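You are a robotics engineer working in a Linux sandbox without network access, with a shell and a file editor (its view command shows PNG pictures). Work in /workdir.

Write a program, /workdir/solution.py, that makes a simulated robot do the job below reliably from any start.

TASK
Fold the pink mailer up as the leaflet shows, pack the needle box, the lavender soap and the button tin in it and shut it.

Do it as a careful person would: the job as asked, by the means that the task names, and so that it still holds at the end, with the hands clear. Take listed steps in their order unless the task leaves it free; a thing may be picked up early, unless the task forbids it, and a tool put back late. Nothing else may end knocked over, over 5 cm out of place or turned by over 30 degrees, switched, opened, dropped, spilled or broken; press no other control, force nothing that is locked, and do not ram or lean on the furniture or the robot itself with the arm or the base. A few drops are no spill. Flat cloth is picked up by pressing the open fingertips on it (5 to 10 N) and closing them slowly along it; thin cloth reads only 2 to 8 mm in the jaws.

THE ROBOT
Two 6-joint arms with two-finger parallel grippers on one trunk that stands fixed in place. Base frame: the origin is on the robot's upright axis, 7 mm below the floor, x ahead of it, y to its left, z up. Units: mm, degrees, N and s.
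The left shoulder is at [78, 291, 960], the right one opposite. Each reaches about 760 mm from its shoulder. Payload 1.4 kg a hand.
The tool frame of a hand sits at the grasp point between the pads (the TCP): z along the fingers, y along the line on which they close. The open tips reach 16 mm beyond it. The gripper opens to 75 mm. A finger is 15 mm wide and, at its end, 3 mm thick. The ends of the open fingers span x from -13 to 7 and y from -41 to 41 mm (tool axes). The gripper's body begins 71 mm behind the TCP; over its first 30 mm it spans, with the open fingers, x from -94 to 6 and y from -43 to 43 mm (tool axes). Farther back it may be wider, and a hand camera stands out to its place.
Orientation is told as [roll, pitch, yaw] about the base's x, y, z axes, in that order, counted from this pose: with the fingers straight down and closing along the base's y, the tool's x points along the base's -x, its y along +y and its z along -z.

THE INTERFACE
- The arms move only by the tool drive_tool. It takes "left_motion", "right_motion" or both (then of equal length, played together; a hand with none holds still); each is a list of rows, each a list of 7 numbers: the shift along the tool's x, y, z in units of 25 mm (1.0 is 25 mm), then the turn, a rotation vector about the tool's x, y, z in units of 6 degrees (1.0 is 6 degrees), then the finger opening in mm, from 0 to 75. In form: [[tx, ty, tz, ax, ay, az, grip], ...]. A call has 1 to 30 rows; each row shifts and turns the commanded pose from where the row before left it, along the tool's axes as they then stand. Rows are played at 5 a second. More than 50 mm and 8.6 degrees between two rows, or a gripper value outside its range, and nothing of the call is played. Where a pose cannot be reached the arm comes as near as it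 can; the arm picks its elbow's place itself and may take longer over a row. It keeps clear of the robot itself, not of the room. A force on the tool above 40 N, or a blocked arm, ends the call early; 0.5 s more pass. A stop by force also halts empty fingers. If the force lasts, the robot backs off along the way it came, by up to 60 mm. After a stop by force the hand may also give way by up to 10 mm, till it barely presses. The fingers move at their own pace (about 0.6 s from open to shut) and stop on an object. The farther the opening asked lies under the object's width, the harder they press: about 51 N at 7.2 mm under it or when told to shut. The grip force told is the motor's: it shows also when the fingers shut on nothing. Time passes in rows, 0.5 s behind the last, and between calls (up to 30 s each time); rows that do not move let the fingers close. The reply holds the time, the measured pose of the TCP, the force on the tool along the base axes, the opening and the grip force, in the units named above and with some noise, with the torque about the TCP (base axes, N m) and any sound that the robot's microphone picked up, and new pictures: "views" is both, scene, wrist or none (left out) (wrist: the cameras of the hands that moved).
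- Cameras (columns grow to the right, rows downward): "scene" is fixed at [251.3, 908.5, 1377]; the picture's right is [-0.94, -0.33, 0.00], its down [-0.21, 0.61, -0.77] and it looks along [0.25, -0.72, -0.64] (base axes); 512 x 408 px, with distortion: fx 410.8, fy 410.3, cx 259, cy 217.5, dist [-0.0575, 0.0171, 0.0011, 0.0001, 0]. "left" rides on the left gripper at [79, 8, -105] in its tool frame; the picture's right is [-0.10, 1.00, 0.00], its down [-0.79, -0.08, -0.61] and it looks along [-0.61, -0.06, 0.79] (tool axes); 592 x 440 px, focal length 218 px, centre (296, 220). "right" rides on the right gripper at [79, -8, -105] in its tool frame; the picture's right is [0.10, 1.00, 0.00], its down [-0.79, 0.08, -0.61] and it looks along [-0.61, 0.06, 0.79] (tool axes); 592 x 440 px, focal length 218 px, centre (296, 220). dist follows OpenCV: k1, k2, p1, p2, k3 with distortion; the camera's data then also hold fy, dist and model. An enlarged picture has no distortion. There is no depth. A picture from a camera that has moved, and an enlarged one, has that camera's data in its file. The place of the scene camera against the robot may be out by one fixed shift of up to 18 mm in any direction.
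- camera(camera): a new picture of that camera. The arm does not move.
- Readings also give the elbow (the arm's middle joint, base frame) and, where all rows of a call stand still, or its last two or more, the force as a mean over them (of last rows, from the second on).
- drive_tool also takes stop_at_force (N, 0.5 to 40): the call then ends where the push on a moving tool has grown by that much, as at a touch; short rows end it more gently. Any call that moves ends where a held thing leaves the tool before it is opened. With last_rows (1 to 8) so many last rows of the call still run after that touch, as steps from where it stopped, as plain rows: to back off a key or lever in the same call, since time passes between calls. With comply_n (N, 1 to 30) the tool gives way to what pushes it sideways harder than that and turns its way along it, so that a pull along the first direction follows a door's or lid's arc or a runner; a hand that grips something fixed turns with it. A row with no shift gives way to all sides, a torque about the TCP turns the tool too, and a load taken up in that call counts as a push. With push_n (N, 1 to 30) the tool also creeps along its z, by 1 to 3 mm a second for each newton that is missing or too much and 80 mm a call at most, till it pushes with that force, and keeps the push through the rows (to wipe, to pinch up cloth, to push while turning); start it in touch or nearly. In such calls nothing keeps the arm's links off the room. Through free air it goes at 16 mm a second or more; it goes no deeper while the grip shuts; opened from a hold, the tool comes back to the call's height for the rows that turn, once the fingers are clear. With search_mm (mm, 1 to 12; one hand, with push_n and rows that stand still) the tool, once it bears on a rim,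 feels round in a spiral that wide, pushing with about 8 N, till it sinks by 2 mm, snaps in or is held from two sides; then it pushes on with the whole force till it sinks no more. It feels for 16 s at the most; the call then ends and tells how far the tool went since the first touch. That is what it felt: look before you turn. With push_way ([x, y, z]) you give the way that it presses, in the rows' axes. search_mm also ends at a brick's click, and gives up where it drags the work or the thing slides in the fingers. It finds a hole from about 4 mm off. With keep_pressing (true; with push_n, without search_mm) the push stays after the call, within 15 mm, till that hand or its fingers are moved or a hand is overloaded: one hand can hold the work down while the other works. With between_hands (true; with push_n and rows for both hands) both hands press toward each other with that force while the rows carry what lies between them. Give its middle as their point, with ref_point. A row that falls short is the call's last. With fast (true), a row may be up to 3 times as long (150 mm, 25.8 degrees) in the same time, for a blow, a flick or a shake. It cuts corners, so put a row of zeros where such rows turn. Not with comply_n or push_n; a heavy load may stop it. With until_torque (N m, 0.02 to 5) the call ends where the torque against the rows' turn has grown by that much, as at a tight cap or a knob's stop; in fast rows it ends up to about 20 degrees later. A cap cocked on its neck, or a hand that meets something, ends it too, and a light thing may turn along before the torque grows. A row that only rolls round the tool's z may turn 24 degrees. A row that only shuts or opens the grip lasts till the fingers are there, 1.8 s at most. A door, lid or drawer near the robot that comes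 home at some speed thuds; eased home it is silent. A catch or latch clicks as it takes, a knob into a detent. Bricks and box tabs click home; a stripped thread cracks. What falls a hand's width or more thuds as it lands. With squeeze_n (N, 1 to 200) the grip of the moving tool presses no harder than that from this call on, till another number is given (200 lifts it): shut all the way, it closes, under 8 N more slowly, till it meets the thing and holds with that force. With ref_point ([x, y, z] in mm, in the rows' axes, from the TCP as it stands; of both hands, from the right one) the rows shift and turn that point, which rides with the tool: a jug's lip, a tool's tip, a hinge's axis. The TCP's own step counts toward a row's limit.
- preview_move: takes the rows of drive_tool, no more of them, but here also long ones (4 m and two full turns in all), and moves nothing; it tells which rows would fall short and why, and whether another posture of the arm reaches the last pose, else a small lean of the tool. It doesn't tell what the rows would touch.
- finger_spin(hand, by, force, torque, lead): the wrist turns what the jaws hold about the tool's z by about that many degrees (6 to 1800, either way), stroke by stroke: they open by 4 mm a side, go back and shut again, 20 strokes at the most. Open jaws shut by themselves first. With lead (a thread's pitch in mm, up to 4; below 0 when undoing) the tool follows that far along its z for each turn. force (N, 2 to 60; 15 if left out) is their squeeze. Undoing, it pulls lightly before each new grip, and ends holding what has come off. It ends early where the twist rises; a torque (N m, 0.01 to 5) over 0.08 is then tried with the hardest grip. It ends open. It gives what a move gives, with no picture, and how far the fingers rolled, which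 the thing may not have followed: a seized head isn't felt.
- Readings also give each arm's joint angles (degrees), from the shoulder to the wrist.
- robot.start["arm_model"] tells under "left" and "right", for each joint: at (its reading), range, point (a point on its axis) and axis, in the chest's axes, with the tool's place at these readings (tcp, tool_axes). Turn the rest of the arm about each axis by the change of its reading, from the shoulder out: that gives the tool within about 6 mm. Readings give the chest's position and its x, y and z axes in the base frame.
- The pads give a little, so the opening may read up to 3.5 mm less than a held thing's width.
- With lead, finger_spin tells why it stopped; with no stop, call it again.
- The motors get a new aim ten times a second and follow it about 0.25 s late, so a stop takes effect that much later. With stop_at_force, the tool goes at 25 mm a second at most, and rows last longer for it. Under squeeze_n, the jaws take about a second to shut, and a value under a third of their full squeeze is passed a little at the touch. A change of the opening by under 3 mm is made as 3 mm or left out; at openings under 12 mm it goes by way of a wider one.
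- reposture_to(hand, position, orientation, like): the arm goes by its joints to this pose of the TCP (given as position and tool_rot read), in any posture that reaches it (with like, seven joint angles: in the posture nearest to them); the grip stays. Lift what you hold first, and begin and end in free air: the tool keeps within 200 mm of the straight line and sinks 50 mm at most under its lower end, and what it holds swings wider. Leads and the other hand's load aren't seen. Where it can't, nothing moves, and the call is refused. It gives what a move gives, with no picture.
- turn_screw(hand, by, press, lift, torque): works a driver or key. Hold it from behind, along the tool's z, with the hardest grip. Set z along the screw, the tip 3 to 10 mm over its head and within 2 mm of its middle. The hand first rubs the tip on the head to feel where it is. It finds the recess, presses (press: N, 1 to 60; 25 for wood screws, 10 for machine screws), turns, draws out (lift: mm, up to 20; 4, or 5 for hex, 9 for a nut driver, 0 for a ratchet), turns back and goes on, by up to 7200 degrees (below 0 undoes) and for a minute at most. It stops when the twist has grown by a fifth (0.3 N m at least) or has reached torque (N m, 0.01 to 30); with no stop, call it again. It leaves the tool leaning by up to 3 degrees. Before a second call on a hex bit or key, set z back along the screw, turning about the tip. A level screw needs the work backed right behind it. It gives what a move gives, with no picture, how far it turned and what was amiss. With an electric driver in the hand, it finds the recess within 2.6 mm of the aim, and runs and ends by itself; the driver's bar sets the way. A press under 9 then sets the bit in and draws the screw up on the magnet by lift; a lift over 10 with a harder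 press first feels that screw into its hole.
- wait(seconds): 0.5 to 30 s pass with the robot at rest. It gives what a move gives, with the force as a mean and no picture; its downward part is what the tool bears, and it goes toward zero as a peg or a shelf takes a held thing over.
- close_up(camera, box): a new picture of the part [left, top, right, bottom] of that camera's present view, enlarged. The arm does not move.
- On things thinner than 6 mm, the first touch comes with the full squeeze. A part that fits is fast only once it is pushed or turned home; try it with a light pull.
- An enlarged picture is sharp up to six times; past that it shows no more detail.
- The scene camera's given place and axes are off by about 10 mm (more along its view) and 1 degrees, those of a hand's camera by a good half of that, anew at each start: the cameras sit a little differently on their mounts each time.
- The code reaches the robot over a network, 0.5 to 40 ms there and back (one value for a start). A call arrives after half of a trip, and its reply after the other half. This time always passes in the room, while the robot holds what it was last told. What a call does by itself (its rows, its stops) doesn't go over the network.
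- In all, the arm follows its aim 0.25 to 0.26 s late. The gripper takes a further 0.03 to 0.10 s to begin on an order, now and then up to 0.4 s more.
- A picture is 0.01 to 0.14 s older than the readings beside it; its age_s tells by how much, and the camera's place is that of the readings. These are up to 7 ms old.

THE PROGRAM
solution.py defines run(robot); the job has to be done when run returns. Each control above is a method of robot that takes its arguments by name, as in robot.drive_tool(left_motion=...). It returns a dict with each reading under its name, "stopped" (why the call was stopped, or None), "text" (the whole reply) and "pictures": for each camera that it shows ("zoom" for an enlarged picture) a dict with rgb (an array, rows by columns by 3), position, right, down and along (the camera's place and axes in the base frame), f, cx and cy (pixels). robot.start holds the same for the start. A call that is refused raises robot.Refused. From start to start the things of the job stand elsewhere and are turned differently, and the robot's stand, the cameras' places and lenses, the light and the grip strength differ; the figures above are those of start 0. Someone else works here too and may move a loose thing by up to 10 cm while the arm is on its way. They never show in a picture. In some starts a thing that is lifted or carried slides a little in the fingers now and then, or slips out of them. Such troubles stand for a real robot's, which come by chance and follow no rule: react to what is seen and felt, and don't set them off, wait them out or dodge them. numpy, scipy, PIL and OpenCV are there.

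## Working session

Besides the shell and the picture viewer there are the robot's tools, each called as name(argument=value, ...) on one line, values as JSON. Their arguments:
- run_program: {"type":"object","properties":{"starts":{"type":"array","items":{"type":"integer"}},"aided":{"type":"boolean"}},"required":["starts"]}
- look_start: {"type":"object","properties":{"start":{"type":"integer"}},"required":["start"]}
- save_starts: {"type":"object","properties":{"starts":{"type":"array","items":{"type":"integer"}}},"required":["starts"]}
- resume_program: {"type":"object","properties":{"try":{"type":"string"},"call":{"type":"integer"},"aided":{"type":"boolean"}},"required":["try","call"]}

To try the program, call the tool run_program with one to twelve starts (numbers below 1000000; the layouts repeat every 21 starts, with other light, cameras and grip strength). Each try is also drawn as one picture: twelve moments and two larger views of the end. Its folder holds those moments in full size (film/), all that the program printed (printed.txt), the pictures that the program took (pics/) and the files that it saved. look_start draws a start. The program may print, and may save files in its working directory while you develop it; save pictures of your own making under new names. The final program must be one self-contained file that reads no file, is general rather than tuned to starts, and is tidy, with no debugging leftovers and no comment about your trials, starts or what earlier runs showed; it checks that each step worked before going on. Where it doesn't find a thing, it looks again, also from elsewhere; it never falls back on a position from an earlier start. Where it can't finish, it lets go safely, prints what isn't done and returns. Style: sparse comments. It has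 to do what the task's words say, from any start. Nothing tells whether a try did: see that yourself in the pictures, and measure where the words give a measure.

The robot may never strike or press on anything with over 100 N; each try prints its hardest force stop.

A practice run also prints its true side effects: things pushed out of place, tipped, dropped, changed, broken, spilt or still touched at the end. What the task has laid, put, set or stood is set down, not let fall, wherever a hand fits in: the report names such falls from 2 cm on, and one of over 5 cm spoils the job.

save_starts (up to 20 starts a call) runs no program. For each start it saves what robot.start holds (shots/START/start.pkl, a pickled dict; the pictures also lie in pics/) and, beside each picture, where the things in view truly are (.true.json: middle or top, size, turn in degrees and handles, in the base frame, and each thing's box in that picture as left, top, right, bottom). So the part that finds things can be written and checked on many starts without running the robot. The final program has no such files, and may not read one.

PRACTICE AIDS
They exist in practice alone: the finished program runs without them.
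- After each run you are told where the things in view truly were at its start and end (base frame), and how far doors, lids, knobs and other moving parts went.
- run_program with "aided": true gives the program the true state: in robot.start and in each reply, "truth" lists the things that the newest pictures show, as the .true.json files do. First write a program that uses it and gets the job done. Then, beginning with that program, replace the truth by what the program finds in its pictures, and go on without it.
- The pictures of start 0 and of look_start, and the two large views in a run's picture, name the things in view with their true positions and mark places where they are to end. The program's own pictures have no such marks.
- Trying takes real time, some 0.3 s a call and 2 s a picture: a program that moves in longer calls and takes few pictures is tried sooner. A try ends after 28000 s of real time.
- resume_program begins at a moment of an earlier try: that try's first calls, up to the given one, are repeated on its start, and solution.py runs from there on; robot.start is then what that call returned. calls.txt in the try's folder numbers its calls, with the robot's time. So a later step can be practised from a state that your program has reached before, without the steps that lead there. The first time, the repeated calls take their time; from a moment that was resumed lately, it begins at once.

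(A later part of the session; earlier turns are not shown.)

```bash
cd /workdir && ls runs/143_start213 && ls runs/143_start213/pics | head -80 && cat runs/143_start213/printed.txt && cat src/50_survey.py
```

```text
calls.txt
film
film.png
pics
printed.txt
solution.py
000_left.json
000_left.png
000_right.json
000_right.png
000_scene.json
000_scene.png
001_scene.json
001_scene.png
002_left.json
002_left.png
003_right.json
003_right.png
005_scene.json
005_scene.png
006_scene.json
006_scene.png
008_left.json
008_left.png
011_left.json
011_left.png
013_left.json
013_left.png
016_left.json
016_left.png
021_right.json
021_right.png
024_right.json
024_right.png
027_right.json
027_right.png
030_right.json
030_right.png
034_right.json
034_right.png
038_right.json
038_right.png
041_right.json
041_right.png
045_right.json
045_right.png
049_right.json
049_right.png
052_right.json
052_right.png
056_right.json
056_right.png
060_right.json
060_right.png
063_right.json
063_right.png
067_left.json
067_left.png
069_left.json
069_left.png
072_left.json
072_left.png
074_scene.json
074_scene.png
075_left.json
075_left.png
076_right.json
076_right.png
078_scene.json
078_scene.png
079_scene.json
079_scene.png
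081_left.json
081_left.png
084_left.json
084_left.png
086_left.json
086_left.png
089_left.json
089_left.png
094_right.json
094_right.png
096_right.json
096_right.png
099_right.json
099_right.png
Stopped: not all three things are to be seen. Not done: the whole job
# ---------------------------------------------------------------- getting to know the place

USUAL_TABLE = 742.0
EYE, GAZE = vec(81, 0, -121), vec(-0.4, 0, 0.92)
PARKED = {'left': vec(25, 5, 95, 70, 0, 0), 'right': vec(-25, 5, 95, 70, 0, 0)}


def by_joints(arm, q):
    """Waypoints from the arm's aim to a posture, straight in its joints."""
    start = solve(arm.side, *arm.aim)[0]
    count = int(abs((q - start) * [2, 2, 2, 1.2, 1.2, 1]).max() / 5.5) + 2
    return [dict(zip(('at', 'axes'), chain(arm.side, each)[:2]), step=40) for each in np.linspace(start, q, count)[1:]]


def lookouts(arm, target, count):
    """Postures, as unlike as can be, from which the hand's camera looks down on a target."""
    swing = np.clip(bearing(target - SHOULDER[arm.side]), -45, 45)
    q = np.random.default_rng(0).uniform([swing - 45, -10, 40, 0, -40, -95], [swing + 45, 60, 125, 82, 40, 95], (30000, 6))
    tip, axes, joints = chain(arm.side, q)
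    eye, gaze = tip + axes @ EYE, axes @ GAZE
    safe = ((gaze[:, 2] < -0.6) & (abs(tip[:, 2] - target[2] - 215) < 85) & (eye[:, 2] - target[2] > 200)
            & (abs(np.stack([tip, eye])[..., 0] - 385) < 155).all(0) & (joints[4][0][:, 0] < 540)
            & (tip[:, 1] * np.sign(SHOULDER[arm.side][1]) > -120))
    miss = np.linalg.norm(eye + gaze * (target[2] - eye[:, 2:]) / gaze[:, 2:] - target, axis=1)[safe]
    found = q[safe][np.argsort(np.maximum(miss, 90), kind='stable')[:120]]
    chosen = [found[0]]
    while len(chosen) < count:
        gaps = np.linalg.norm((found[:, None] - chosen) * [1.5, 1.5, 1, 1, 1, 0.5], axis=2)
        chosen.append(found[gaps.min(1).argmax()])
    return sorted(chosen, key=lambda each: each[5])


def tour(rig, arm, postures):
    """Take a picture from each of some postures, learning on the way how the joints lag."""
    views, ways, errors = [], [], []
    for q in postures:
        rig.move(arm, *by_joints(arm, q), dict(rows=2))
        ways.append(arm.way)
        errors.append(arm.joints_for(*arm.aim)[0] - arm.q)
        views.append(rig.view(arm))
    arm.lag += (np.array(ways) * errors).sum(0) / (len(ways) + 3)
    arm.sag += np.sum(errors, 0) / (len(ways) + 5)
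    rig.move(arm, *by_joints(arm, PARKED[arm.side]))
    return views


def discover(rig):
    """Find the flat blank, from more places if need be."""
    views = [rig.view(), *map(rig.view, rig.arms)]
    rig.move_together({arm: by_joints(arm, PARKED[arm.side]) for arm in rig.arms})
    for arm in None, *rig.arms:
        views += tour(rig, arm, lookouts(arm, vec(420, arm.tip[1] / 2, USUAL_TABLE), 3)) if arm else [rig.view()]
        blank, seen = find_blank(views, USUAL_TABLE)
        if seen > 0.55:
            return blank
    raise Trouble('the mailer is not to be seen')


def survey(rig, guess, things, count):
    """Calibrate both arms and all cameras on the flat blank; returns it and a chart of the table round it."""
    views = [rig.view()]
    for arm in rig.arms:
        views += tour(rig, arm, lookouts(arm, guess.at(0, 60, 0), count))
    blank = find_blank(views[1:], guess.centre[2])[0]
    postures = [arm.joints_for(*arm.aim)[0] for arm in rig.arms]
    error, seen = calibrate(rig, views, blank)
    print('   calibrate %.2f %.2f' % (error, seen))  # DEBUG
    for arm, q in zip(rig.arms, postures):
        arm.aim = chain(arm.side, q + arm.offsets)[:2]
    if error > 1.3 or seen < 0.6:
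        raise Trouble('the pictures of the mailer do not agree')
    Table(views, blank, things)
    for x, y in np.median([thing.middle[:2] for thing in things], 0), (500, -100), (400, -400), (450, 450):
        arm = rig.left if y > 200 else rig.right
        views += tour(rig, arm, lookouts(arm, vec(x, y, blank.table), 3))
        table = Table(views, blank, things)
        if all([locate(thing, views[2 * count + 1:], 60) for thing in things]):
            table.chart_board()
            table.views = views  # DEBUG
            return blank, table
    raise Trouble('not all three things are to be seen')
```

```bash
cd /workdir && cat src/42_table.py && grep -n "Thing" -A12 src/30_model.py | head -80
```

```text
# ---------------------------------------------------------------- the table and the things on it

CELL, BOARD, BOARD_SIZE = 4, 8.0, vec(290, 130)
COMPASS = np.array([heading(angle)[:2] for angle in range(0, 360, 15)]).T


def cells(points):
    return tuple(np.moveaxis(np.clip((points[..., :2] + [0, 750]) / CELL + 0.5, 0, [249, 399]).astype(int), -1, 0))


class Table:
    """The table top: where it ends, where the low board lies on it and where anything tall stands."""

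    def __init__(self, views, blank, things):
        self.height, self.things = blank.table, things
        grid, shades = table_grid(self.height, CELL), []
        for view in views:
            pixels = view.project(grid + BOARD * Z)
            tones, clear = view.sample(pixels), view.clear(pixels)
            if (clear & is_wood(tones)).sum() > 2000:
                tones -= np.median(tones[clear & is_wood(tones)], 0)
                shades.append(np.where(clear[..., None] & (tones[..., 2:] > -0.7), tones[..., :2], 9))
        shades = np.sort(shades, 0)
        median = np.take_along_axis(shades, (shades < 9).sum(0, keepdims=True) // 2, 0)[0]
        pink, warm = np.moveaxis(cv2.medianBlur(median, 3), 2, 0)
        wood, covered = (abs(pink) < 0.06) & (abs(warm - 0.05) < 0.12), blank.distance(grid) < 12
        middle = (grid[..., 0] < 480) & (abs(grid[..., 1] - 150) < 400) & ~covered
        self.offset, self.inward = front_edge(grid[middle], wood[middle])
        top = self.inland(grid) > 12
        near = np.zeros_like(top)
        for thing in things:
            thing.middle = brightest_spot(thing, views, grid[top & (grid[..., 0] < 800)] + (BOARD + 9) * Z)
            near |= np.linalg.norm(grid - thing.middle, axis=2) < 125
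        strange = top & ~wood & ~covered
        taken = ndimage.binary_dilation(ndimage.binary_opening(strange, iterations=4), np.ones((3, 3)), 3, strange)
        self.low, self.tall = (CELL * ndimage.distance_transform_edt(~chart) - 4 for chart in (
            taken, ndimage.binary_opening(taken & ~near & (grid[..., 0] > 600), iterations=4)))

    def chart_board(self):
        """Add the board round the row of things, for in some light its colour is that of the table."""
        spots = np.array([thing.middle[:2] for thing in self.things])
        axes = np.linalg.svd(spots - spots.mean(0))[2].T
        grid = (table_grid(self.height, CELL)[..., :2] - spots.mean(0)) @ axes
        self.low = np.minimum(self.low, box_distance(grid, 0, BOARD_SIZE / 2))

    def inland(self, points):
        return points @ self.inward - self.offset

    def room(self, points):
        """How far points are from everything on the table but the mailer."""
        index = cells(points)
        gaps = np.hypot(self.low[index], np.maximum(points[..., 2] - self.height - BOARD, 0))
        for thing in self.things:
            if not thing.packed:
                gaps = np.minimum(gaps, thing.distance(points))
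        return np.minimum(gaps, self.tall[index])

    def lack(self, mailer, poses):
        """By how many mm the mailer would lack room, or a stand for its floor, in each of some poses."""
        def placed(points):
            return points @ np.swapaxes(spin(Z, poses[..., 2]), -1, -2) + poses[..., None, :] * [1, 1, 0]

        turns, shifts = (each[EDGE_PANEL[::5]] for each in mailer.moved(0, 0, 0).placements())
        outline = shifts + np.einsum('nij,nj->ni', turns, EDGE_POINT[::5])
        feet = np.array([(u, v, 0) for u in (-80, 80) for v in (-50, 50)])
        room = np.min([self.room(placed(part)).min(-1) for part in np.array_split(outline, 1 + poses.size // 2000)], 0)
        return np.maximum(18 - room, 20 - self.inland(placed(feet)).min(-1))


def front_edge(spots, wood):
    """The line that best parts the wood from what lies before it: its offset and the way across it."""
    lines = []
    for way in map(heading, range(-35, 36)):
        counts, marks = np.histogram(spots @ way, 200, (-200, 600), weights=2.0 * wood - 1)
        lines += zip(np.cumsum(counts), marks[1:], itertools.repeat(way))
    return min(lines, key=lambda line: line[0])[1:]


def brightest_spot(thing, views, spots):
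    """Of some spots, the one round which a thing's colour is seen the most."""
    votes = np.zeros((250, 400))
    for view in views:
        pixels = view.project(spots)
        seen = view.within(pixels)
        columns, rows = pixels[seen].round().astype(int).T
        votes[cells(spots[seen])] += thing.colour(*view.tones[rows, columns].T)
    return spots[ndimage.gaussian_filter(votes, 5)[cells(spots)].argmax()]


def outlines_of(thing, view, within):
    """How far each patch of a thing's colour near its last place reaches in each direction of a picture."""
    pink, warm, bright = np.moveaxis(view.tones, 2, 0)
    coloured, glare = thing.colour(pink, warm, bright), (pink - warm > -0.1) & (pink < 0.2) & (bright > 4.4)
    outlines, core = [], coloured | thing.round & (bright - warm > 5.5)
    for mask in coloured, ndimage.binary_propagation(core, mask=ndimage.binary_closing(coloured | glare)):
        mask = cv2.morphologyEx(mask.astype(np.uint8), cv2.MORPH_CLOSE, np.ones((5, 5)))
        for contour in cv2.findContours(mask, cv2.RETR_EXTERNAL, cv2.CHAIN_APPROX_SIMPLE)[0]:
            pixels = cv2.convexHull(contour)[:, 0]
            reach = (pixels @ COMPASS).max(0) + 1.6
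            middle = view.ground(COMPASS @ reach / 12, thing.middle[2])
            if np.linalg.norm(middle - thing.middle) < within and view.within(pixels).all():
                due = cv2.convexHull(view.project(middle + thing.corners @ thing.axes.T).astype(np.float32))
                outlines += [reach] * (0.3 < cv2.contourArea(pixels) / cv2.contourArea(due) < 1.8)
    return outlines


def locate(thing, views, within, lean=np.eye(3)):
    """Fit a thing's place to the pictures that show it whole and near its last place; returns whether any did."""
    def fit(outlines, yaw):
        def errors(values):
            corners = values[:3] + thing.corners @ (lean @ turn(Z * values[3])).T
            return np.concatenate([(view.project(corners) @ COMPASS).max(0) - reach for view, reach in outlines])

        view, reach = outlines[0]
        values = prior = np.r_[view.ground(COMPASS @ reach / 12, thing.middle[2]), yaw]
        for tolerance, rise in (6, 20), (4, 20), (2, 10), (1, 4), (1, 4):
            values = improve(errors, values, prior, vec(30, 30, rise, 0 if thing.round else 30), tolerance)[0]
        blur = 1.2 + 1.5 * view.f[0] / np.linalg.norm(values[:3] - view.eye)
        return np.sqrt(np.mean(errors(values) ** 2)) / blur, *values

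    def best_fit(*outlines):
        return min(fit(outlines, yaw) for yaw in range(0, 1 if thing.round else 180, 45))

    best = []
    for view in views:
        misfits = [(best_fit((view, outline))[0], tuple(outline)) for outline in outlines_of(thing, view, within)]
        best += [(view, vec(*outline)) for misfit, outline in sorted(misfits)[:1] if misfit < 1]
    if best:
        _, *middle, thing.yaw = best_fit(*best)
        thing.middle = vec(*middle)
    return bool(best)


201:class Thing:
202-    """One of the things to pack: its size, its place in the mailer, its colour and where it was last seen."""
203-
204-    def __init__(self, name, size, slot, colour):
205-        self.name, self.size, self.slot, self.colour = name, vec(*size), slot, colour
206-        self.round = size[0] == size[1]
207-        self.middle, self.yaw, self.packed = None, 0.0, False
208-        rim = [heading(angle) for angle in range(0, 360, 15)] if self.round else [X + Y, X - Y, Y - X, -X - Y]
209-        self.corners = np.vstack([rim + Z, rim - Z]) * self.size / 2
210-
211-    @property
212-    def axes(self):
213-        return turn(Z * self.yaw)
--
233:    return [Thing('needle box', (85, 45, 16), (-31, 5, 10), green), Thing('lavender soap', (75, 50, 17), (29, 8, 10), purple),
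234:            Thing('button tin', (51, 51, 17), (0, 8, 26), blue)]
235-
236-
```

```bash
cd /workdir && sed -n 213,236p src/30_model.py && cat src/40_vision.py | sed -n 1,90p && ls runs/143_start213/pics | grep png | tail -45 | tr '\n' ' '; cat exp/zv.py
```

```text
        return turn(Z * self.yaw)

    def distance(self, points):
        spots = (points - self.middle) @ self.axes
        if self.round:
            spots = np.linalg.norm(spots[..., :2], axis=-1, keepdims=True) * X + spots * Z
        return box_distance(spots, 0, self.size / 2)


def things_to_pack():
    def green(pink, warm, bright):
        return (pink < -0.32) & (warm > -0.15) & (bright > 3.1)

    def purple(pink, warm, bright):
        return (pink > 0.3) & (pink - 1.5 * warm > 0.32) & (bright > 3.5)

    def blue(pink, warm, bright):
        return (warm < -0.16) & (pink > -0.25) & (pink < 0.15 - 0.4 * warm) & (bright - warm > 3.7)

    # The lid's wings and tuck come down along the walls: the things keep well off these, the tin on the other two.
    return [Thing('needle box', (85, 45, 16), (-31, 5, 10), green), Thing('lavender soap', (75, 50, 17), (29, 8, 10), purple),
            Thing('button tin', (51, 51, 17), (0, 8, 26), blue)]


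# ---------------------------------------------------------------- seeing

class View:
    """A picture with its camera."""

    def __init__(self, picture, rig, arm=None):
        self.arm, self.rig = arm, rig
        self.rgb = np.asarray(picture['rgb'])
        self.size = vec(self.rgb.shape[1], self.rgb.shape[0])
        self.f = vec(picture['f'], picture.get('fy', picture['f']))
        self.middle = vec(picture['cx'], picture['cy']) - 0.5
        if 'dist' in picture:
            lens = np.array([[self.f[0], 0, self.middle[0]], [0, self.f[1], self.middle[1]], [0, 0, 1]])
            self.rgb = cv2.undistort(self.rgb, lens, np.asarray(picture['dist'], float))
        axes = Rotation.from_matrix(np.array([picture[k] for k in ('right', 'down', 'along')]).T).as_matrix()
        self.told = np.array(picture['position'], float), axes
        self.postures = {each: each.q.copy() for each in rig.arms}
        self.widths = [each.width for each in rig.arms]
        if arm:
            if not hasattr(arm, 'camera'):
                tip, tool = arm.reading
                arm.camera = (self.told[0] - tip) @ tool, tool.T @ axes
            tool = axes @ arm.camera[1].T
            self.postures[arm] = solve(arm.side, self.told[0] - tool @ arm.camera[0], tool)[0]
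        red, green, blue = np.moveaxis(np.log(cv2.GaussianBlur(self.rgb.astype(np.float32), (0, 0), 0.8) + 4), 2, 0)
        self.tones = np.dstack([red + blue - 2 * green, red - blue, red])  # pinkness, warmth, brightness
        self.place()

    def place(self, slip=np.zeros(6)):
        """Work out the camera's true pose; slip is a further small shift and turn of it."""
        if self.arm:
            point, axes, _ = chain(self.arm.side, self.postures[self.arm] + self.arm.offsets)
            self.hand = point + slip[:3], turn(slip[3:]) @ axes
            self.eye = self.hand[0] + self.hand[1] @ (self.arm.camera[0] + self.arm.mount[:3])
            self.axes = self.hand[1] @ turn(self.arm.mount[3:]) @ self.arm.camera[1]
        else:
            mount = self.rig.scene_mount + slip * 0.3
            self.eye, self.axes = self.told[0] + mount[:3], turn(mount[3:]) @ self.told[1]

    def project(self, points):
        seen = (points - self.eye) @ self.axes
        return seen[..., :2] / np.maximum(seen[..., 2:], 1e-3) * self.f + self.middle

    def rays(self, pixels):
        flat = (np.asarray(pixels, float) - self.middle) / self.f
        return np.concatenate([flat, np.ones(flat.shape[:-1] + (1,))], -1) @ self.axes.T

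    def ground(self, pixels, height):
        rays = self.rays(pixels)
        return self.eye + rays * (height - self.eye[2]) / np.minimum(rays[..., 2:], -1e-3)

    def within(self, pixels, margin=2):
        return ((pixels >= margin) & (pixels <= self.size - 1 - margin)).all(-1)

    def sample(self, pixels):
        """The tones at a two-dimensional array of pixels."""
        pixels = np.clip(pixels, -9, 2000).astype(np.float32)
        return cv2.remap(self.tones, pixels[..., 0], pixels[..., 1], cv2.INTER_LINEAR,
                         borderMode=cv2.BORDER_REPLICATE)

    def robot(self):
        """Where the robot's arms and its other, dark grey parts are in the picture."""
        pink, warm, bright = np.moveaxis(self.tones, 2, 0)
        mask = ndimage.binary_opening((bright < 4.7) & (abs(pink) < 0.12) & (warm < 0.22), iterations=3).astype(np.uint8)
        for (arm, q), width in zip(self.postures.items(), self.widths):
            own = arm is self.arm
            rims = (balls(arm.side, q + arm.offsets, width)[:, None]
                    + (BALL_RADIUS[:, None, None] + (2 if own else 9)) * (self.axes[:, :2] @ COMPASS[:, ::3]).T)
            for part in np.split(rims, BALL_GROUPS)[:3 if own else None]:
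                part = part[(part - self.eye) @ self.axes[:, 2] > 15]
                if len(part):
                    cv2.fillConvexPoly(mask, cv2.convexHull(self.project(part).astype(np.int32)), 1)
        return mask

    def votes(self):
        """For each pixel, whether it speaks for the mailer (1), against it (-1) or neither."""
        pink, warm, bright = np.moveaxis(self.tones, 2, 0)
        plain = (abs(pink + 0.1) < 0.2) & (warm > -0.1) & (bright > 4.2)
        return (is_pink(self.tones).astype(np.float32) - plain) * (self.robot == 0)

    def clear(self, pixels):
        """Which pixels lie in the picture and are not covered by the robot."""
        columns, rows = np.moveaxis(np.clip(pixels + 0.5, 0, self.size - 1).astype(int), -1, 0)
        return self.within(pixels) & (self.robot[rows, columns] == 0)


def is_pink(tones):
    return (abs(tones[..., 0] - 0.47) < 0.28) & (abs(tones[..., 1] - 0.35) < 0.35) & (tones[..., 2] > 3.8)
081_left.png 084_left.png 086_left.png 089_left.png 094_right.png 096_right.png 099_right.png 101_right.png 105_right.png 109_right.png 111_right.png 115_right.png 118_right.png 121_right.png 124_right.png 128_right.png 130_right.png 134_left.png 136_left.png 138_left.png 141_scene.png 142_left.png 143_right.png 145_scene.png 146_scene.png 148_left.png 150_left.png 152_left.png 155_left.png 159_right.png 162_right.png 164_right.png 166_right.png 170_right.png 173_right.png 175_right.png 179_right.png 182_right.png 184_right.png 188_right.png 191_right.png 193_right.png 197_left.png 199_left.png 201_left.png import cv2,numpy as np,sys,glob
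run,kind,lo,hi=sys.argv[1],sys.argv[2],int(sys.argv[3]),int(sys.argv[4])
fs=sorted((int(f.split('/')[-1].split('_')[0]),f) for k in kind.split(',') for f in glob.glob(f'/workdir/runs/{run}/pics/*_{k}.png'))
ims=[]
for n,f in fs:
    if lo<=n<=hi:
        im=cv2.resize(cv2.imread(f),(360,290));cv2.putText(im,str(n),(5,20),0,.7,(0,0,255),2);ims.append(im)
ims=ims[:20]
while len(ims)%4: ims.append(ims[0]*0)
cv2.imwrite('/workdir/v/a.png',np.vstack([np.hstack(ims[i:i+4]) for i in range(0,len(ims),4)]))
```

View /workdir/runs/143_start213/film.png

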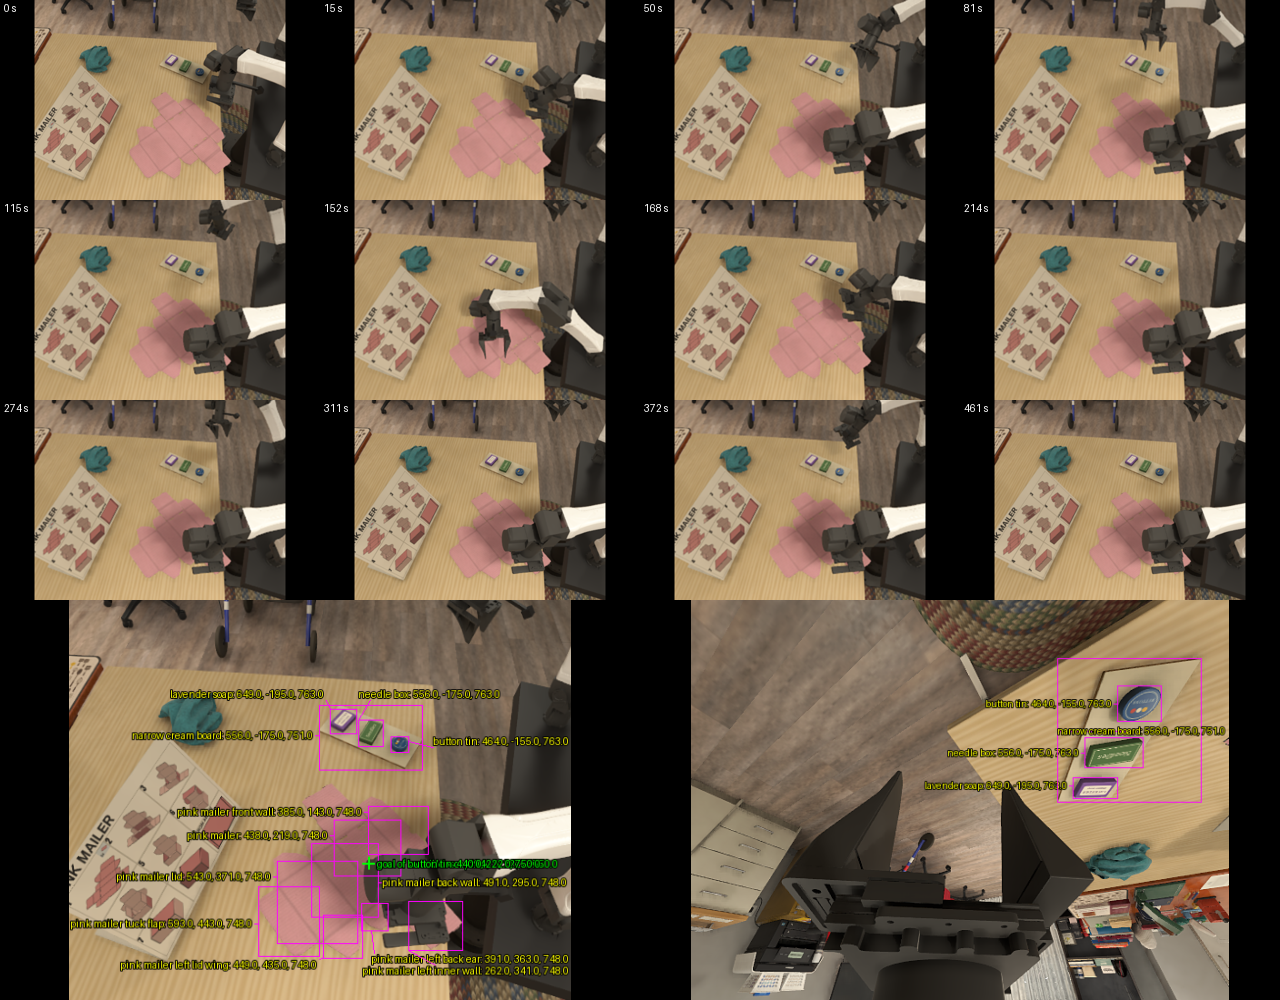

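```bash
cd /workdir && cat exp/dbg.py && cat exp/full.py && cat build.sh && grep -n "def set_up" -A32 src/70_job.py
```

```text
import pickle, os, time
np.set_printoptions(precision=1,suppress=True,linewidth=200)
TRUE={'front wall':'front','back wall':'back','lid':'lid','tuck flap':'tuck'}
for _n,_s in(('left',-1),('right',1)):
    for _a,_b in(('front ear','front ear'),('back ear','back ear'),('lid wing','wing'),('outer wall','outer'),('wall top','top'),('inner wall','inner')): TRUE[_n+' '+_a]=(_b,_s)
def wrap(a): return (a+180)%360-180
def short(n): return n if isinstance(n,str) else ''.join(w[0] for w in n[0].split())+'-+'[n[1]>0]
def fmt(m): return f'{m.state[:3]} y{m.yaw:.1f} '+' '.join(f'{short(n)}={m[n]:.0f}' for n in CREASES if abs(m[n])>=1)
class Spy:
    def __init__(s,robot):
        s.robot=robot;s.start=robot.start;s.Refused=robot.Refused;s.n=0;s.T={};s.moved=0;s.note(robot.start)
    def note(s,r):
        for t in r.get('truth') or []: t['n']=s.n;s.T[TRUE.get(t['name'].replace('pink mailer ',''),t['name'])]=t
        for l in r['text'].split('\n'):
            if 'sound' in l or 'heard' in l: print('   ##',s.n,l)
        if r.get('stopped'): print('   ## STOP',s.n,r['stopped'])
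    def __getattr__(s,k):
        def f(**kw):
            r=getattr(s.robot,k)(**kw);s.n+=1
            if k=='drive_tool': s.moved=s.n
            s.note(r);return r
        return f
    def true(s):
        m=s.T.get('pink mailer')
        if not m: return ''
        p=f"{[int(c) for c in m['centre']]} y{m['yaw']:.0f} "+(f"t{m['tilt']} " if m['tilt'] else '')
        new=p!=s.__dict__.get('oldp');s.oldp=p
        return (p if new else '')+s.changes()+s.slid()
    def slid(s):
        old=s.__dict__.setdefault('oldt',{});out=''
        for n in 'needle box','lavender soap','button tin','narrow cream board':
            if n in s.T and s.T[n]['n']>=s.moved and s.T['pink mailer']['n']>=s.moved:
                c=vec(*s.T[n]['centre']);m=s.mailer();inside=m.contains(c);p=m.local(c) if inside else c
                if abs(p-old.setdefault(n,p)).max()>3.5: old[n]=p;out+=f" {n.split()[-1].upper()}{'' if inside else '!'}{p.round()}"
        return out
    def changes(s):
        old=s.__dict__.setdefault('old',{});out=[]
        for n in CREASES:
            if n in s.T and s.T[n]['n']>=s.moved and abs(s.T[n]['now']-old.get(n,0))>=1.5: old[n]=s.T[n]['now'];out.append(f"{short(n)}={old[n]:.0f}")
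        return ' '.join(out)
    def mailer(s):
        m=s.T['pink mailer'];return Mailer([*m['centre'],m['yaw'],0]+[s.T[n]['now'] if n in s.T else 0 for n in CREASES])
def overlay(view,m,name=None,reach=6):
    im=np.ascontiguousarray(view.rgb[...,::-1]).copy()
    tu,sh=m.placements();P=sh[EDGE_PANEL]+np.einsum('nij,nj->ni',tu[EDGE_PANEL],EDGE_POINT)
    vis=(m.cast(view.eye,P-view.eye)>.985)&((P-view.eye)@view.axes[:,2]>10)
    for p in view.project(P[vis]):
        if abs(p).max()<3000: cv2.circle(im,(int(round(p[0])),int(round(p[1]))),1,(255,0,0),-1)
    for p in match_edges(view,m,reach)[2]: im[int(round(p[1]))%im.shape[0],int(round(p[0]))%im.shape[1]]=(0,255,0)
    if name: cv2.imwrite(name,im)
    return im
def save_state(rig,name,say=1,**more):
    n=rig.robot.n+getattr(rig,'n0',0)
    pickle.dump(dict(arms=[dict(a.__dict__) for a in rig.arms],scene=rig.scene_mount,n=n,more=more),open(name+'.state','wb'));say and print('== state',name,'call',n)
def load_state(rig,path):
    d=pickle.load(open(path,'rb'));rig.scene_mount=d['scene'];rig.n0=d['n']
    for a,s in zip(rig.arms,d['arms']): a.__dict__.update(s)
    return d['more']
def save_views(views,name):
    pickle.dump([{**{k:x for k,x in v.__dict__.items() if k not in('rig','tones','robot')},'arm':v.arm and v.arm.side,'postures':{a.side:q for a,q in v.postures.items()}} for v in views],open(name,'wb'))
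def load_views(rig,name):
    out=[]
    for d in pickle.load(open(name,'rb')):
        v=View(dict(rgb=d['rgb'],f=1,cx=0,cy=0,right=X,down=Y,along=Z,position=Z),rig);v.__dict__.update(d)
        v.arm=d['arm'] and getattr(rig,d['arm']);v.postures={getattr(rig,s):q for s,q in d['postures'].items()};v.place();out.append(v)
    return out
def show(rig,arm,m,tag=''):
    I=lambda v:','.join(f'{x:.0f}' for x in v)
    print(rig.robot.n+getattr(rig,'n0',0),tag,arm.side[0],I(m.local(arm.tip)),'e',I((arm.tip-arm.aim[0])@m.axes),'F',I(arm.felt@m.axes),f'w{arm.width:.1f}' if arm.width>.3 else '',rig.robot.true())
DRY=PRECISE=False
def resume(robot,path):
    if 'scene' not in robot.start['pictures']: robot.start['pictures']['scene']=pickle.load(open(f"/workdir/shots/{int(path.split('start')[1].split('/')[0])%21}/start.pkl",'rb'))['pictures']['scene']
    rig=Rig(Spy(robot));more=load_state(rig,'/workdir/runs/'+path+'.state');return thaw(rig,more)
def thaw(rig,more):
    t=Table.__new__(Table);t.__dict__.update(more['table']);t.low,t.tall=t.low.astype(float),t.tall.astype(float);th=things_to_pack()
    for x in th: x.__dict__.update(more['things'][x.name])
    t.things=th;H=Job(rig,Mailer(more['m']),t);H.things=th;H.truth=more['truth'];return H
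def keep(H,name,say=0):
    t=dict(vars(H.table));t.pop('views',0);t.update(low=t['low'].astype(np.float16),tall=t['tall'].astype(np.float16),things=[x.name for x in t['things']])
    save_state(H.rig,name,say,m=H.mailer.state,truth=H.truth,table=t,things={x.name:dict(middle=x.middle,yaw=x.yaw,packed=x.packed) for x in H.things})
def callno(H): return H.rig.robot.n+getattr(H.rig,'n0',0)
def to_own(H,p): o,b,tw=H.truth;return o+b+turn(Z*tw)@(vec(*p)-o)
def true_mailer(H):
    S=H.rig.robot;m=Mailer(H.mailer.state);t=S.T.get('pink mailer')
    if t and t['n']>=S.moved: m.state[:2]=to_own(H,t['centre'])[:2];m.state[3]=m.yaw+wrap(t['yaw']+H.truth[2]-m.yaw)
    for n in CREASES:
        if n in S.T and S.T[n]['n']>=S.moved: m[n]=S.T[n]['now']
    return m
def diffs(m,t,lim=4):
    d=m.pose-t.pose;o=[f'xy{d[:2].round()}']*int(np.hypot(*d[:2])>5)+[f'yaw{d[2]:.1f}']*int(abs(d[2])>2)
    t=t.folded({('inner',s):t['inner',s]+t['top',s]-m['top',s] for s in(-1,1)})
    return o+[f'{short(c)}={m[c]:.0f}({t[c]:.0f})' for c in CREASES if abs(m[c]-t[c])>lim and 'top' not in c]
def _see(H,views,shapes,expected,est,seen):
    n=callno(H);due=H.mailer;H.mailer=est;t=true_mailer(H);d=diffs(est,t,5);print('==',n,H.rig.robot.true(),*[f'q{seen:.2f}']*int(seen<.45),*(['~',*d] if d else []));save_views(views,f'look{n:04d}.views')
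    pickle.dump(dict(expected=dict(expected),shapes=[s.state for s in shapes],true=t.state,est=est.state,q=seen),open(f'look{n:04d}.pkl','wb'))
    if np.linalg.norm((est.pose-t.pose)*[1,1,2])>18 or diffs(est.moved(*t.pose),t,16) or seen<=.33: print('WRONG')
    H.mailer=est if seen>.33 else due;keep(H,f'{n}')
Hands.see=_see
def _note(H,arm,tag):
    if getattr(H,'quiet',1): return
    if not DRY: H.rig.view(arm if tag[0]=='.' and not PRECISE else None)
    show(H.rig,arm,H.mailer,tag)
Hands.note=_note
def _note_survey(H):
    S=H.rig.robot;t=S.T['pink mailer'];o=vec(*t['centre']);H.truth=o,H.mailer.centre-o,wrap(H.mailer.yaw-t['yaw']);H.things=list(H.table.things)
    print('   bias',H.truth[1],round(H.truth[2],1),fmt(H.mailer),'things',*[f"{x.middle-to_own(H,S.T[x.name]['centre'])} {(x.yaw-H.truth[2]-S.T[x.name]['yaw']+90)%180-90:.0f}" for x in H.things if x.name in S.T])
    n=callno(H);keep(H,f'{n}',1);save_views(H.table.views,f'survey{n:04d}.views');del H.table.views
Hands.note_survey=_note_survey
def plan_of(H,path):
    m=H.mailer
    for p in path: print('     ',m.local(p['at']),'z',p['axes'][:,2]@m.axes,'x',p['axes'][:,0]@m.axes,p['q'].round(),round(p.get('grip',-1)))
import sys,traceback
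def logged(f):
    """Print to log.txt; only the last lines go to the reply."""
    def run(robot):
        with open('log.txt','w',1) as o,contextlib.redirect_stdout(o):
            try: f(robot);print('DONE')
            except Trouble as e: print('GAVE UP',e)
            except Exception: traceback.print_exc(file=o)
        print(''.join(open('log.txt').readlines()[-2:]))
    return run
def _snap(H,arm,tag,thing=None):
    if DRY: return
    v=H.rig.view(arm);n=callno(H);S=H.rig.robot;save_views([v],f'{tag}{n:04d}.views');T={k:t for k,t in S.T.items() if t['n']>=S.moved}
    pickle.dump(dict(guess=H.mailer.state,true=true_mailer(H).state,T=T),open(f'{tag}{n:04d}.pkl','wb'))
    if thing and thing.name in T:
        t=T[thing.name];m=S.mailer()
        if tag=='after': print('put',m.local(vec(*t['centre'])).round(),round((t['yaw']-m.yaw)%180-90),t['tilt'],end=' ')
        else: print(tag,((to_own(H,t['centre'])-arm.tip)@arm.pose[1]).round(),end=' ')
Hands.snap=_snap
def verbose():
    b=Hands.begin
    def begin(H,plan):
        if plan.path: plan_of(H,(plan.hold or [])+plan.path)
        r=b(H,plan);H.holder and H.note(H.holder,'.hold');return r
    Hands.begin=begin
def loud(name):
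    f=getattr(Job,name)
    def g(H,*a):
        Hands.quiet=0
        try: f(H,*a)
        finally: Hands.quiet=1
    g.__name__=name;setattr(Job,name,g)
def precise(side=1):
    global show,PRECISE;PRECISE=True
    def show(rig,arm,m,tag=''):
        I=lambda v,k=0:','.join(f'{x:.{k}f}' for x in v);S=rig.robot;t=S.T['pink mailer']
        A=lambda n:(f"{S.T[n]['now']:.1f}" if S.T[n]['n']>=S.moved else '?')
        print(S.n+getattr(rig,'n0',0),tag,arm.side[0],I(m.local(arm.tip),1),'e',I((arm.tip-arm.aim[0])@m.axes),'F',I(arm.felt@m.axes),f'w{arm.width:.1f} |',I(t['centre'][:2]),f"{t['yaw']:.0f}",t['tilt'] or '','| f',A('front'),'b',A('back'),'oti',*[A(c) for c in side_panels(side)[:3]])
def wrenches():
    t=Rig.take
    def take(rig,r):
        t(rig,r)
        with open('wrench.pkl','ab') as o: pickle.dump((rig.robot.n+getattr(rig,'n0',0),r['stopped'],{a.side:dict(q=a.q,cmd=solve(a.side,*a.command)[0],F=a.felt,T=r[a.side+'_ft_torque'],unsure=a.unsure,sag=a.sag,push=a.push) for a in rig.arms},r['text'] if r['stopped'] else ''),o)
    Rig.take=take
for n in 'roll_side','tuck_in','fold_wing': loud(n)
run=logged(run)
#!/bin/bash
cd /workdir; cat src/*.py exp/dbg.py > /tmp/l.py
if [ -z "$1" ]; then cat src/*.py | grep -v '# DEBUG$' > solution.py; else cat /tmp/l.py "$@" > solution.py; fi
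python3 exp/chk.py
477:def set_up(rig, count, blank=None):
478-    """Survey the place round the flat blank with some pictures from each hand; returns the job."""
479-    for _ in range(3):
480-        try:
481-            return Job(rig, *survey(rig, blank or discover(rig), things_to_pack(), count))
482-        except Trouble as trouble:
483-            blank, last = None, trouble
484-            print('TROUBLE', trouble)  # DEBUG
485-    raise last
486-
487-
488-def run(robot):
489-    rig, job = Rig(robot), None
490-    try:
491-        job = set_up(rig, 4)
492-        job.note_survey()  # DEBUG
493-        job.bring_near()
494-        job = set_up(rig, 9, job.mailer)
495-        job.note_survey()  # DEBUG
496-        job.work()
497-        print('The mailer is folded, packed and shut.')
498-    except (Trouble, robot.Refused) as trouble:
499-        print(f'Stopped: {trouble}. Not done:', ', '.join(job.undone()) if job else 'the whole job')
500-    if job:
501-        job.finish()
```

```bash
cd /workdir && python3 exp/zv.py 143_start213 right,left 30 75
```

```text
(no output)
```

View /workdir/v/a.png

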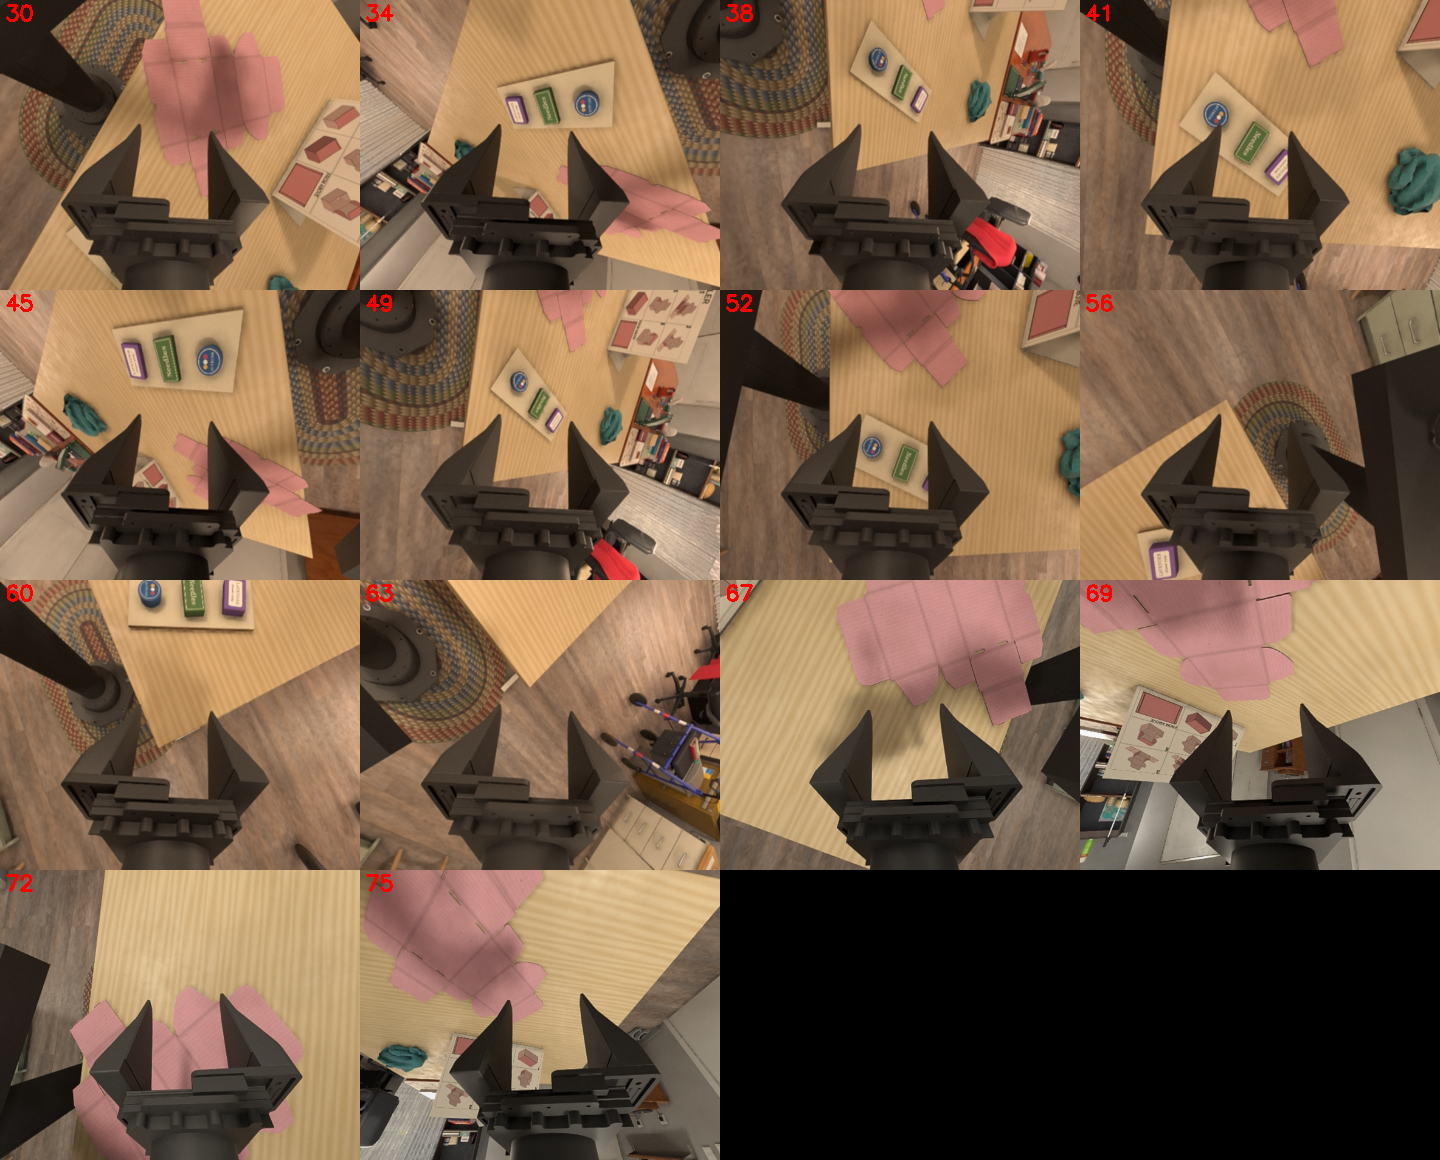

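```bash
cd /workdir && cat > exp/cm.py <<'E'
import sys,cv2,numpy as np
sys.path.insert(0,'/workdir')
from solution import *
ims=[]
for n in (34,38,45,60):
    rgb=cv2.imread(f'runs/143_start213/pics/{n:03d}_right.png')[...,::-1]
    r,g,b=np.moveaxis(np.log(cv2.GaussianBlur(rgb.astype(np.float32),(0,0),.8)+4),2,0)
    t=np.dstack([r+b-2*g,r-b,r]);o=rgb.copy()
    print(n,np.median(t[is_wood(t)],0),is_wood(t).mean(),'grip',np.median(t[330:400,230:360].reshape(-1,3),0))
    for th,c in zip(things_to_pack(),[(0,255,0),(255,0,255),(0,255,255)]): o[th.colour(*np.moveaxis(t,2,0))]=c
    ims.append(np.hstack([rgb[:240,130:460],o[:240,130:460]]))
cv2.imwrite('v/a.png',np.vstack([np.hstack(ims[:2]),np.hstack(ims[2:])])[...,::-1])
E
python3 exp/cm.py; grep -n "def is_wood" -A4 src/*.py; grep -n "tones\|\.colour" src/*.py
```

```text
34 [-0.11292791  0.58145666  5.2511644 ] 0.7003915847665848 grip [-0.02942824  0.37469196  3.782143  ]
38 [-0.03489542  0.48353386  5.0900345 ] 0.6598971130221131 grip [-0.02868795  0.38852572  3.922867  ]
45 [-0.11067009  0.57487583  5.2376614 ] 0.680033015970516 grip [-0.03025627  0.39926207  3.6922934 ]
60 [-0.01278257  0.5114379   5.0859222 ] 0.7390125921375922 grip [-0.02656794  0.38014054  3.9421387 ]
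src/40_vision.py:93:def is_wood(tones):
src/40_vision.py-94-    return (tones[..., 0] < 0.03) & (tones[..., 1] > 0.15) & (tones[..., 2] > 4.4)
src/40_vision.py-95-
src/40_vision.py-96-
src/40_vision.py-97-def fingertips(view):
src/30_model.py:205:        self.name, self.size, self.slot, self.colour = name, vec(*size), slot, colour
src/40_vision.py:26:        self.tones = np.dstack([red + blue - 2 * green, red - blue, red])  # pinkness, warmth, brightness
src/40_vision.py:56:        """The tones at a two-dimensional array of pixels."""
src/40_vision.py:58:        return cv2.remap(self.tones, pixels[..., 0], pixels[..., 1], cv2.INTER_LINEAR,
src/40_vision.py:64:        pink, warm, bright = np.moveaxis(self.tones, 2, 0)
src/40_vision.py:79:        pink, warm, bright = np.moveaxis(self.tones, 2, 0)
src/40_vision.py:81:        return (is_pink(self.tones).astype(np.float32) - plain) * (self.robot == 0)
src/40_vision.py:89:def is_pink(tones):
src/40_vision.py:90:    return (abs(tones[..., 0] - 0.47) < 0.28) & (abs(tones[..., 1] - 0.35) < 0.35) & (tones[..., 2] > 3.8)
src/40_vision.py:93:def is_wood(tones):
src/40_vision.py:94:    return (tones[..., 0] < 0.03) & (tones[..., 1] > 0.15) & (tones[..., 2] > 4.4)
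src/40_vision.py:143:    tones = view.sample(line)
src/40_vision.py:144:    (pink, _, bright), card = np.moveaxis(tones, 2, 0), is_pink(tones)
src/40_vision.py:191:        tones = view.sample(pixels)
src/40_vision.py:192:        votes += view.within(pixels) * (is_pink(tones).astype(np.float32) - is_wood(tones))
src/42_table.py:19:            tones, clear = view.sample(pixels), view.clear(pixels)
src/42_table.py:20:            if (clear & is_wood(tones)).sum() > 2000:
src/42_table.py:21:                tones -= np.median(tones[clear & is_wood(tones)], 0)
src/42_table.py:22:                shades.append(np.where(clear[..., None] & (tones[..., 2:] > -0.7), tones[..., :2], 9))
src/42_table.py:86:        votes[cells(spots[seen])] += thing.colour(*view.tones[rows, columns].T)
src/42_table.py:92:    pink, warm, bright = np.moveaxis(view.tones, 2, 0)
src/42_table.py:93:    coloured, glare = thing.colour(pink, warm, bright), (pink - warm > -0.1) & (pink < 0.2) & (bright > 4.4)
```

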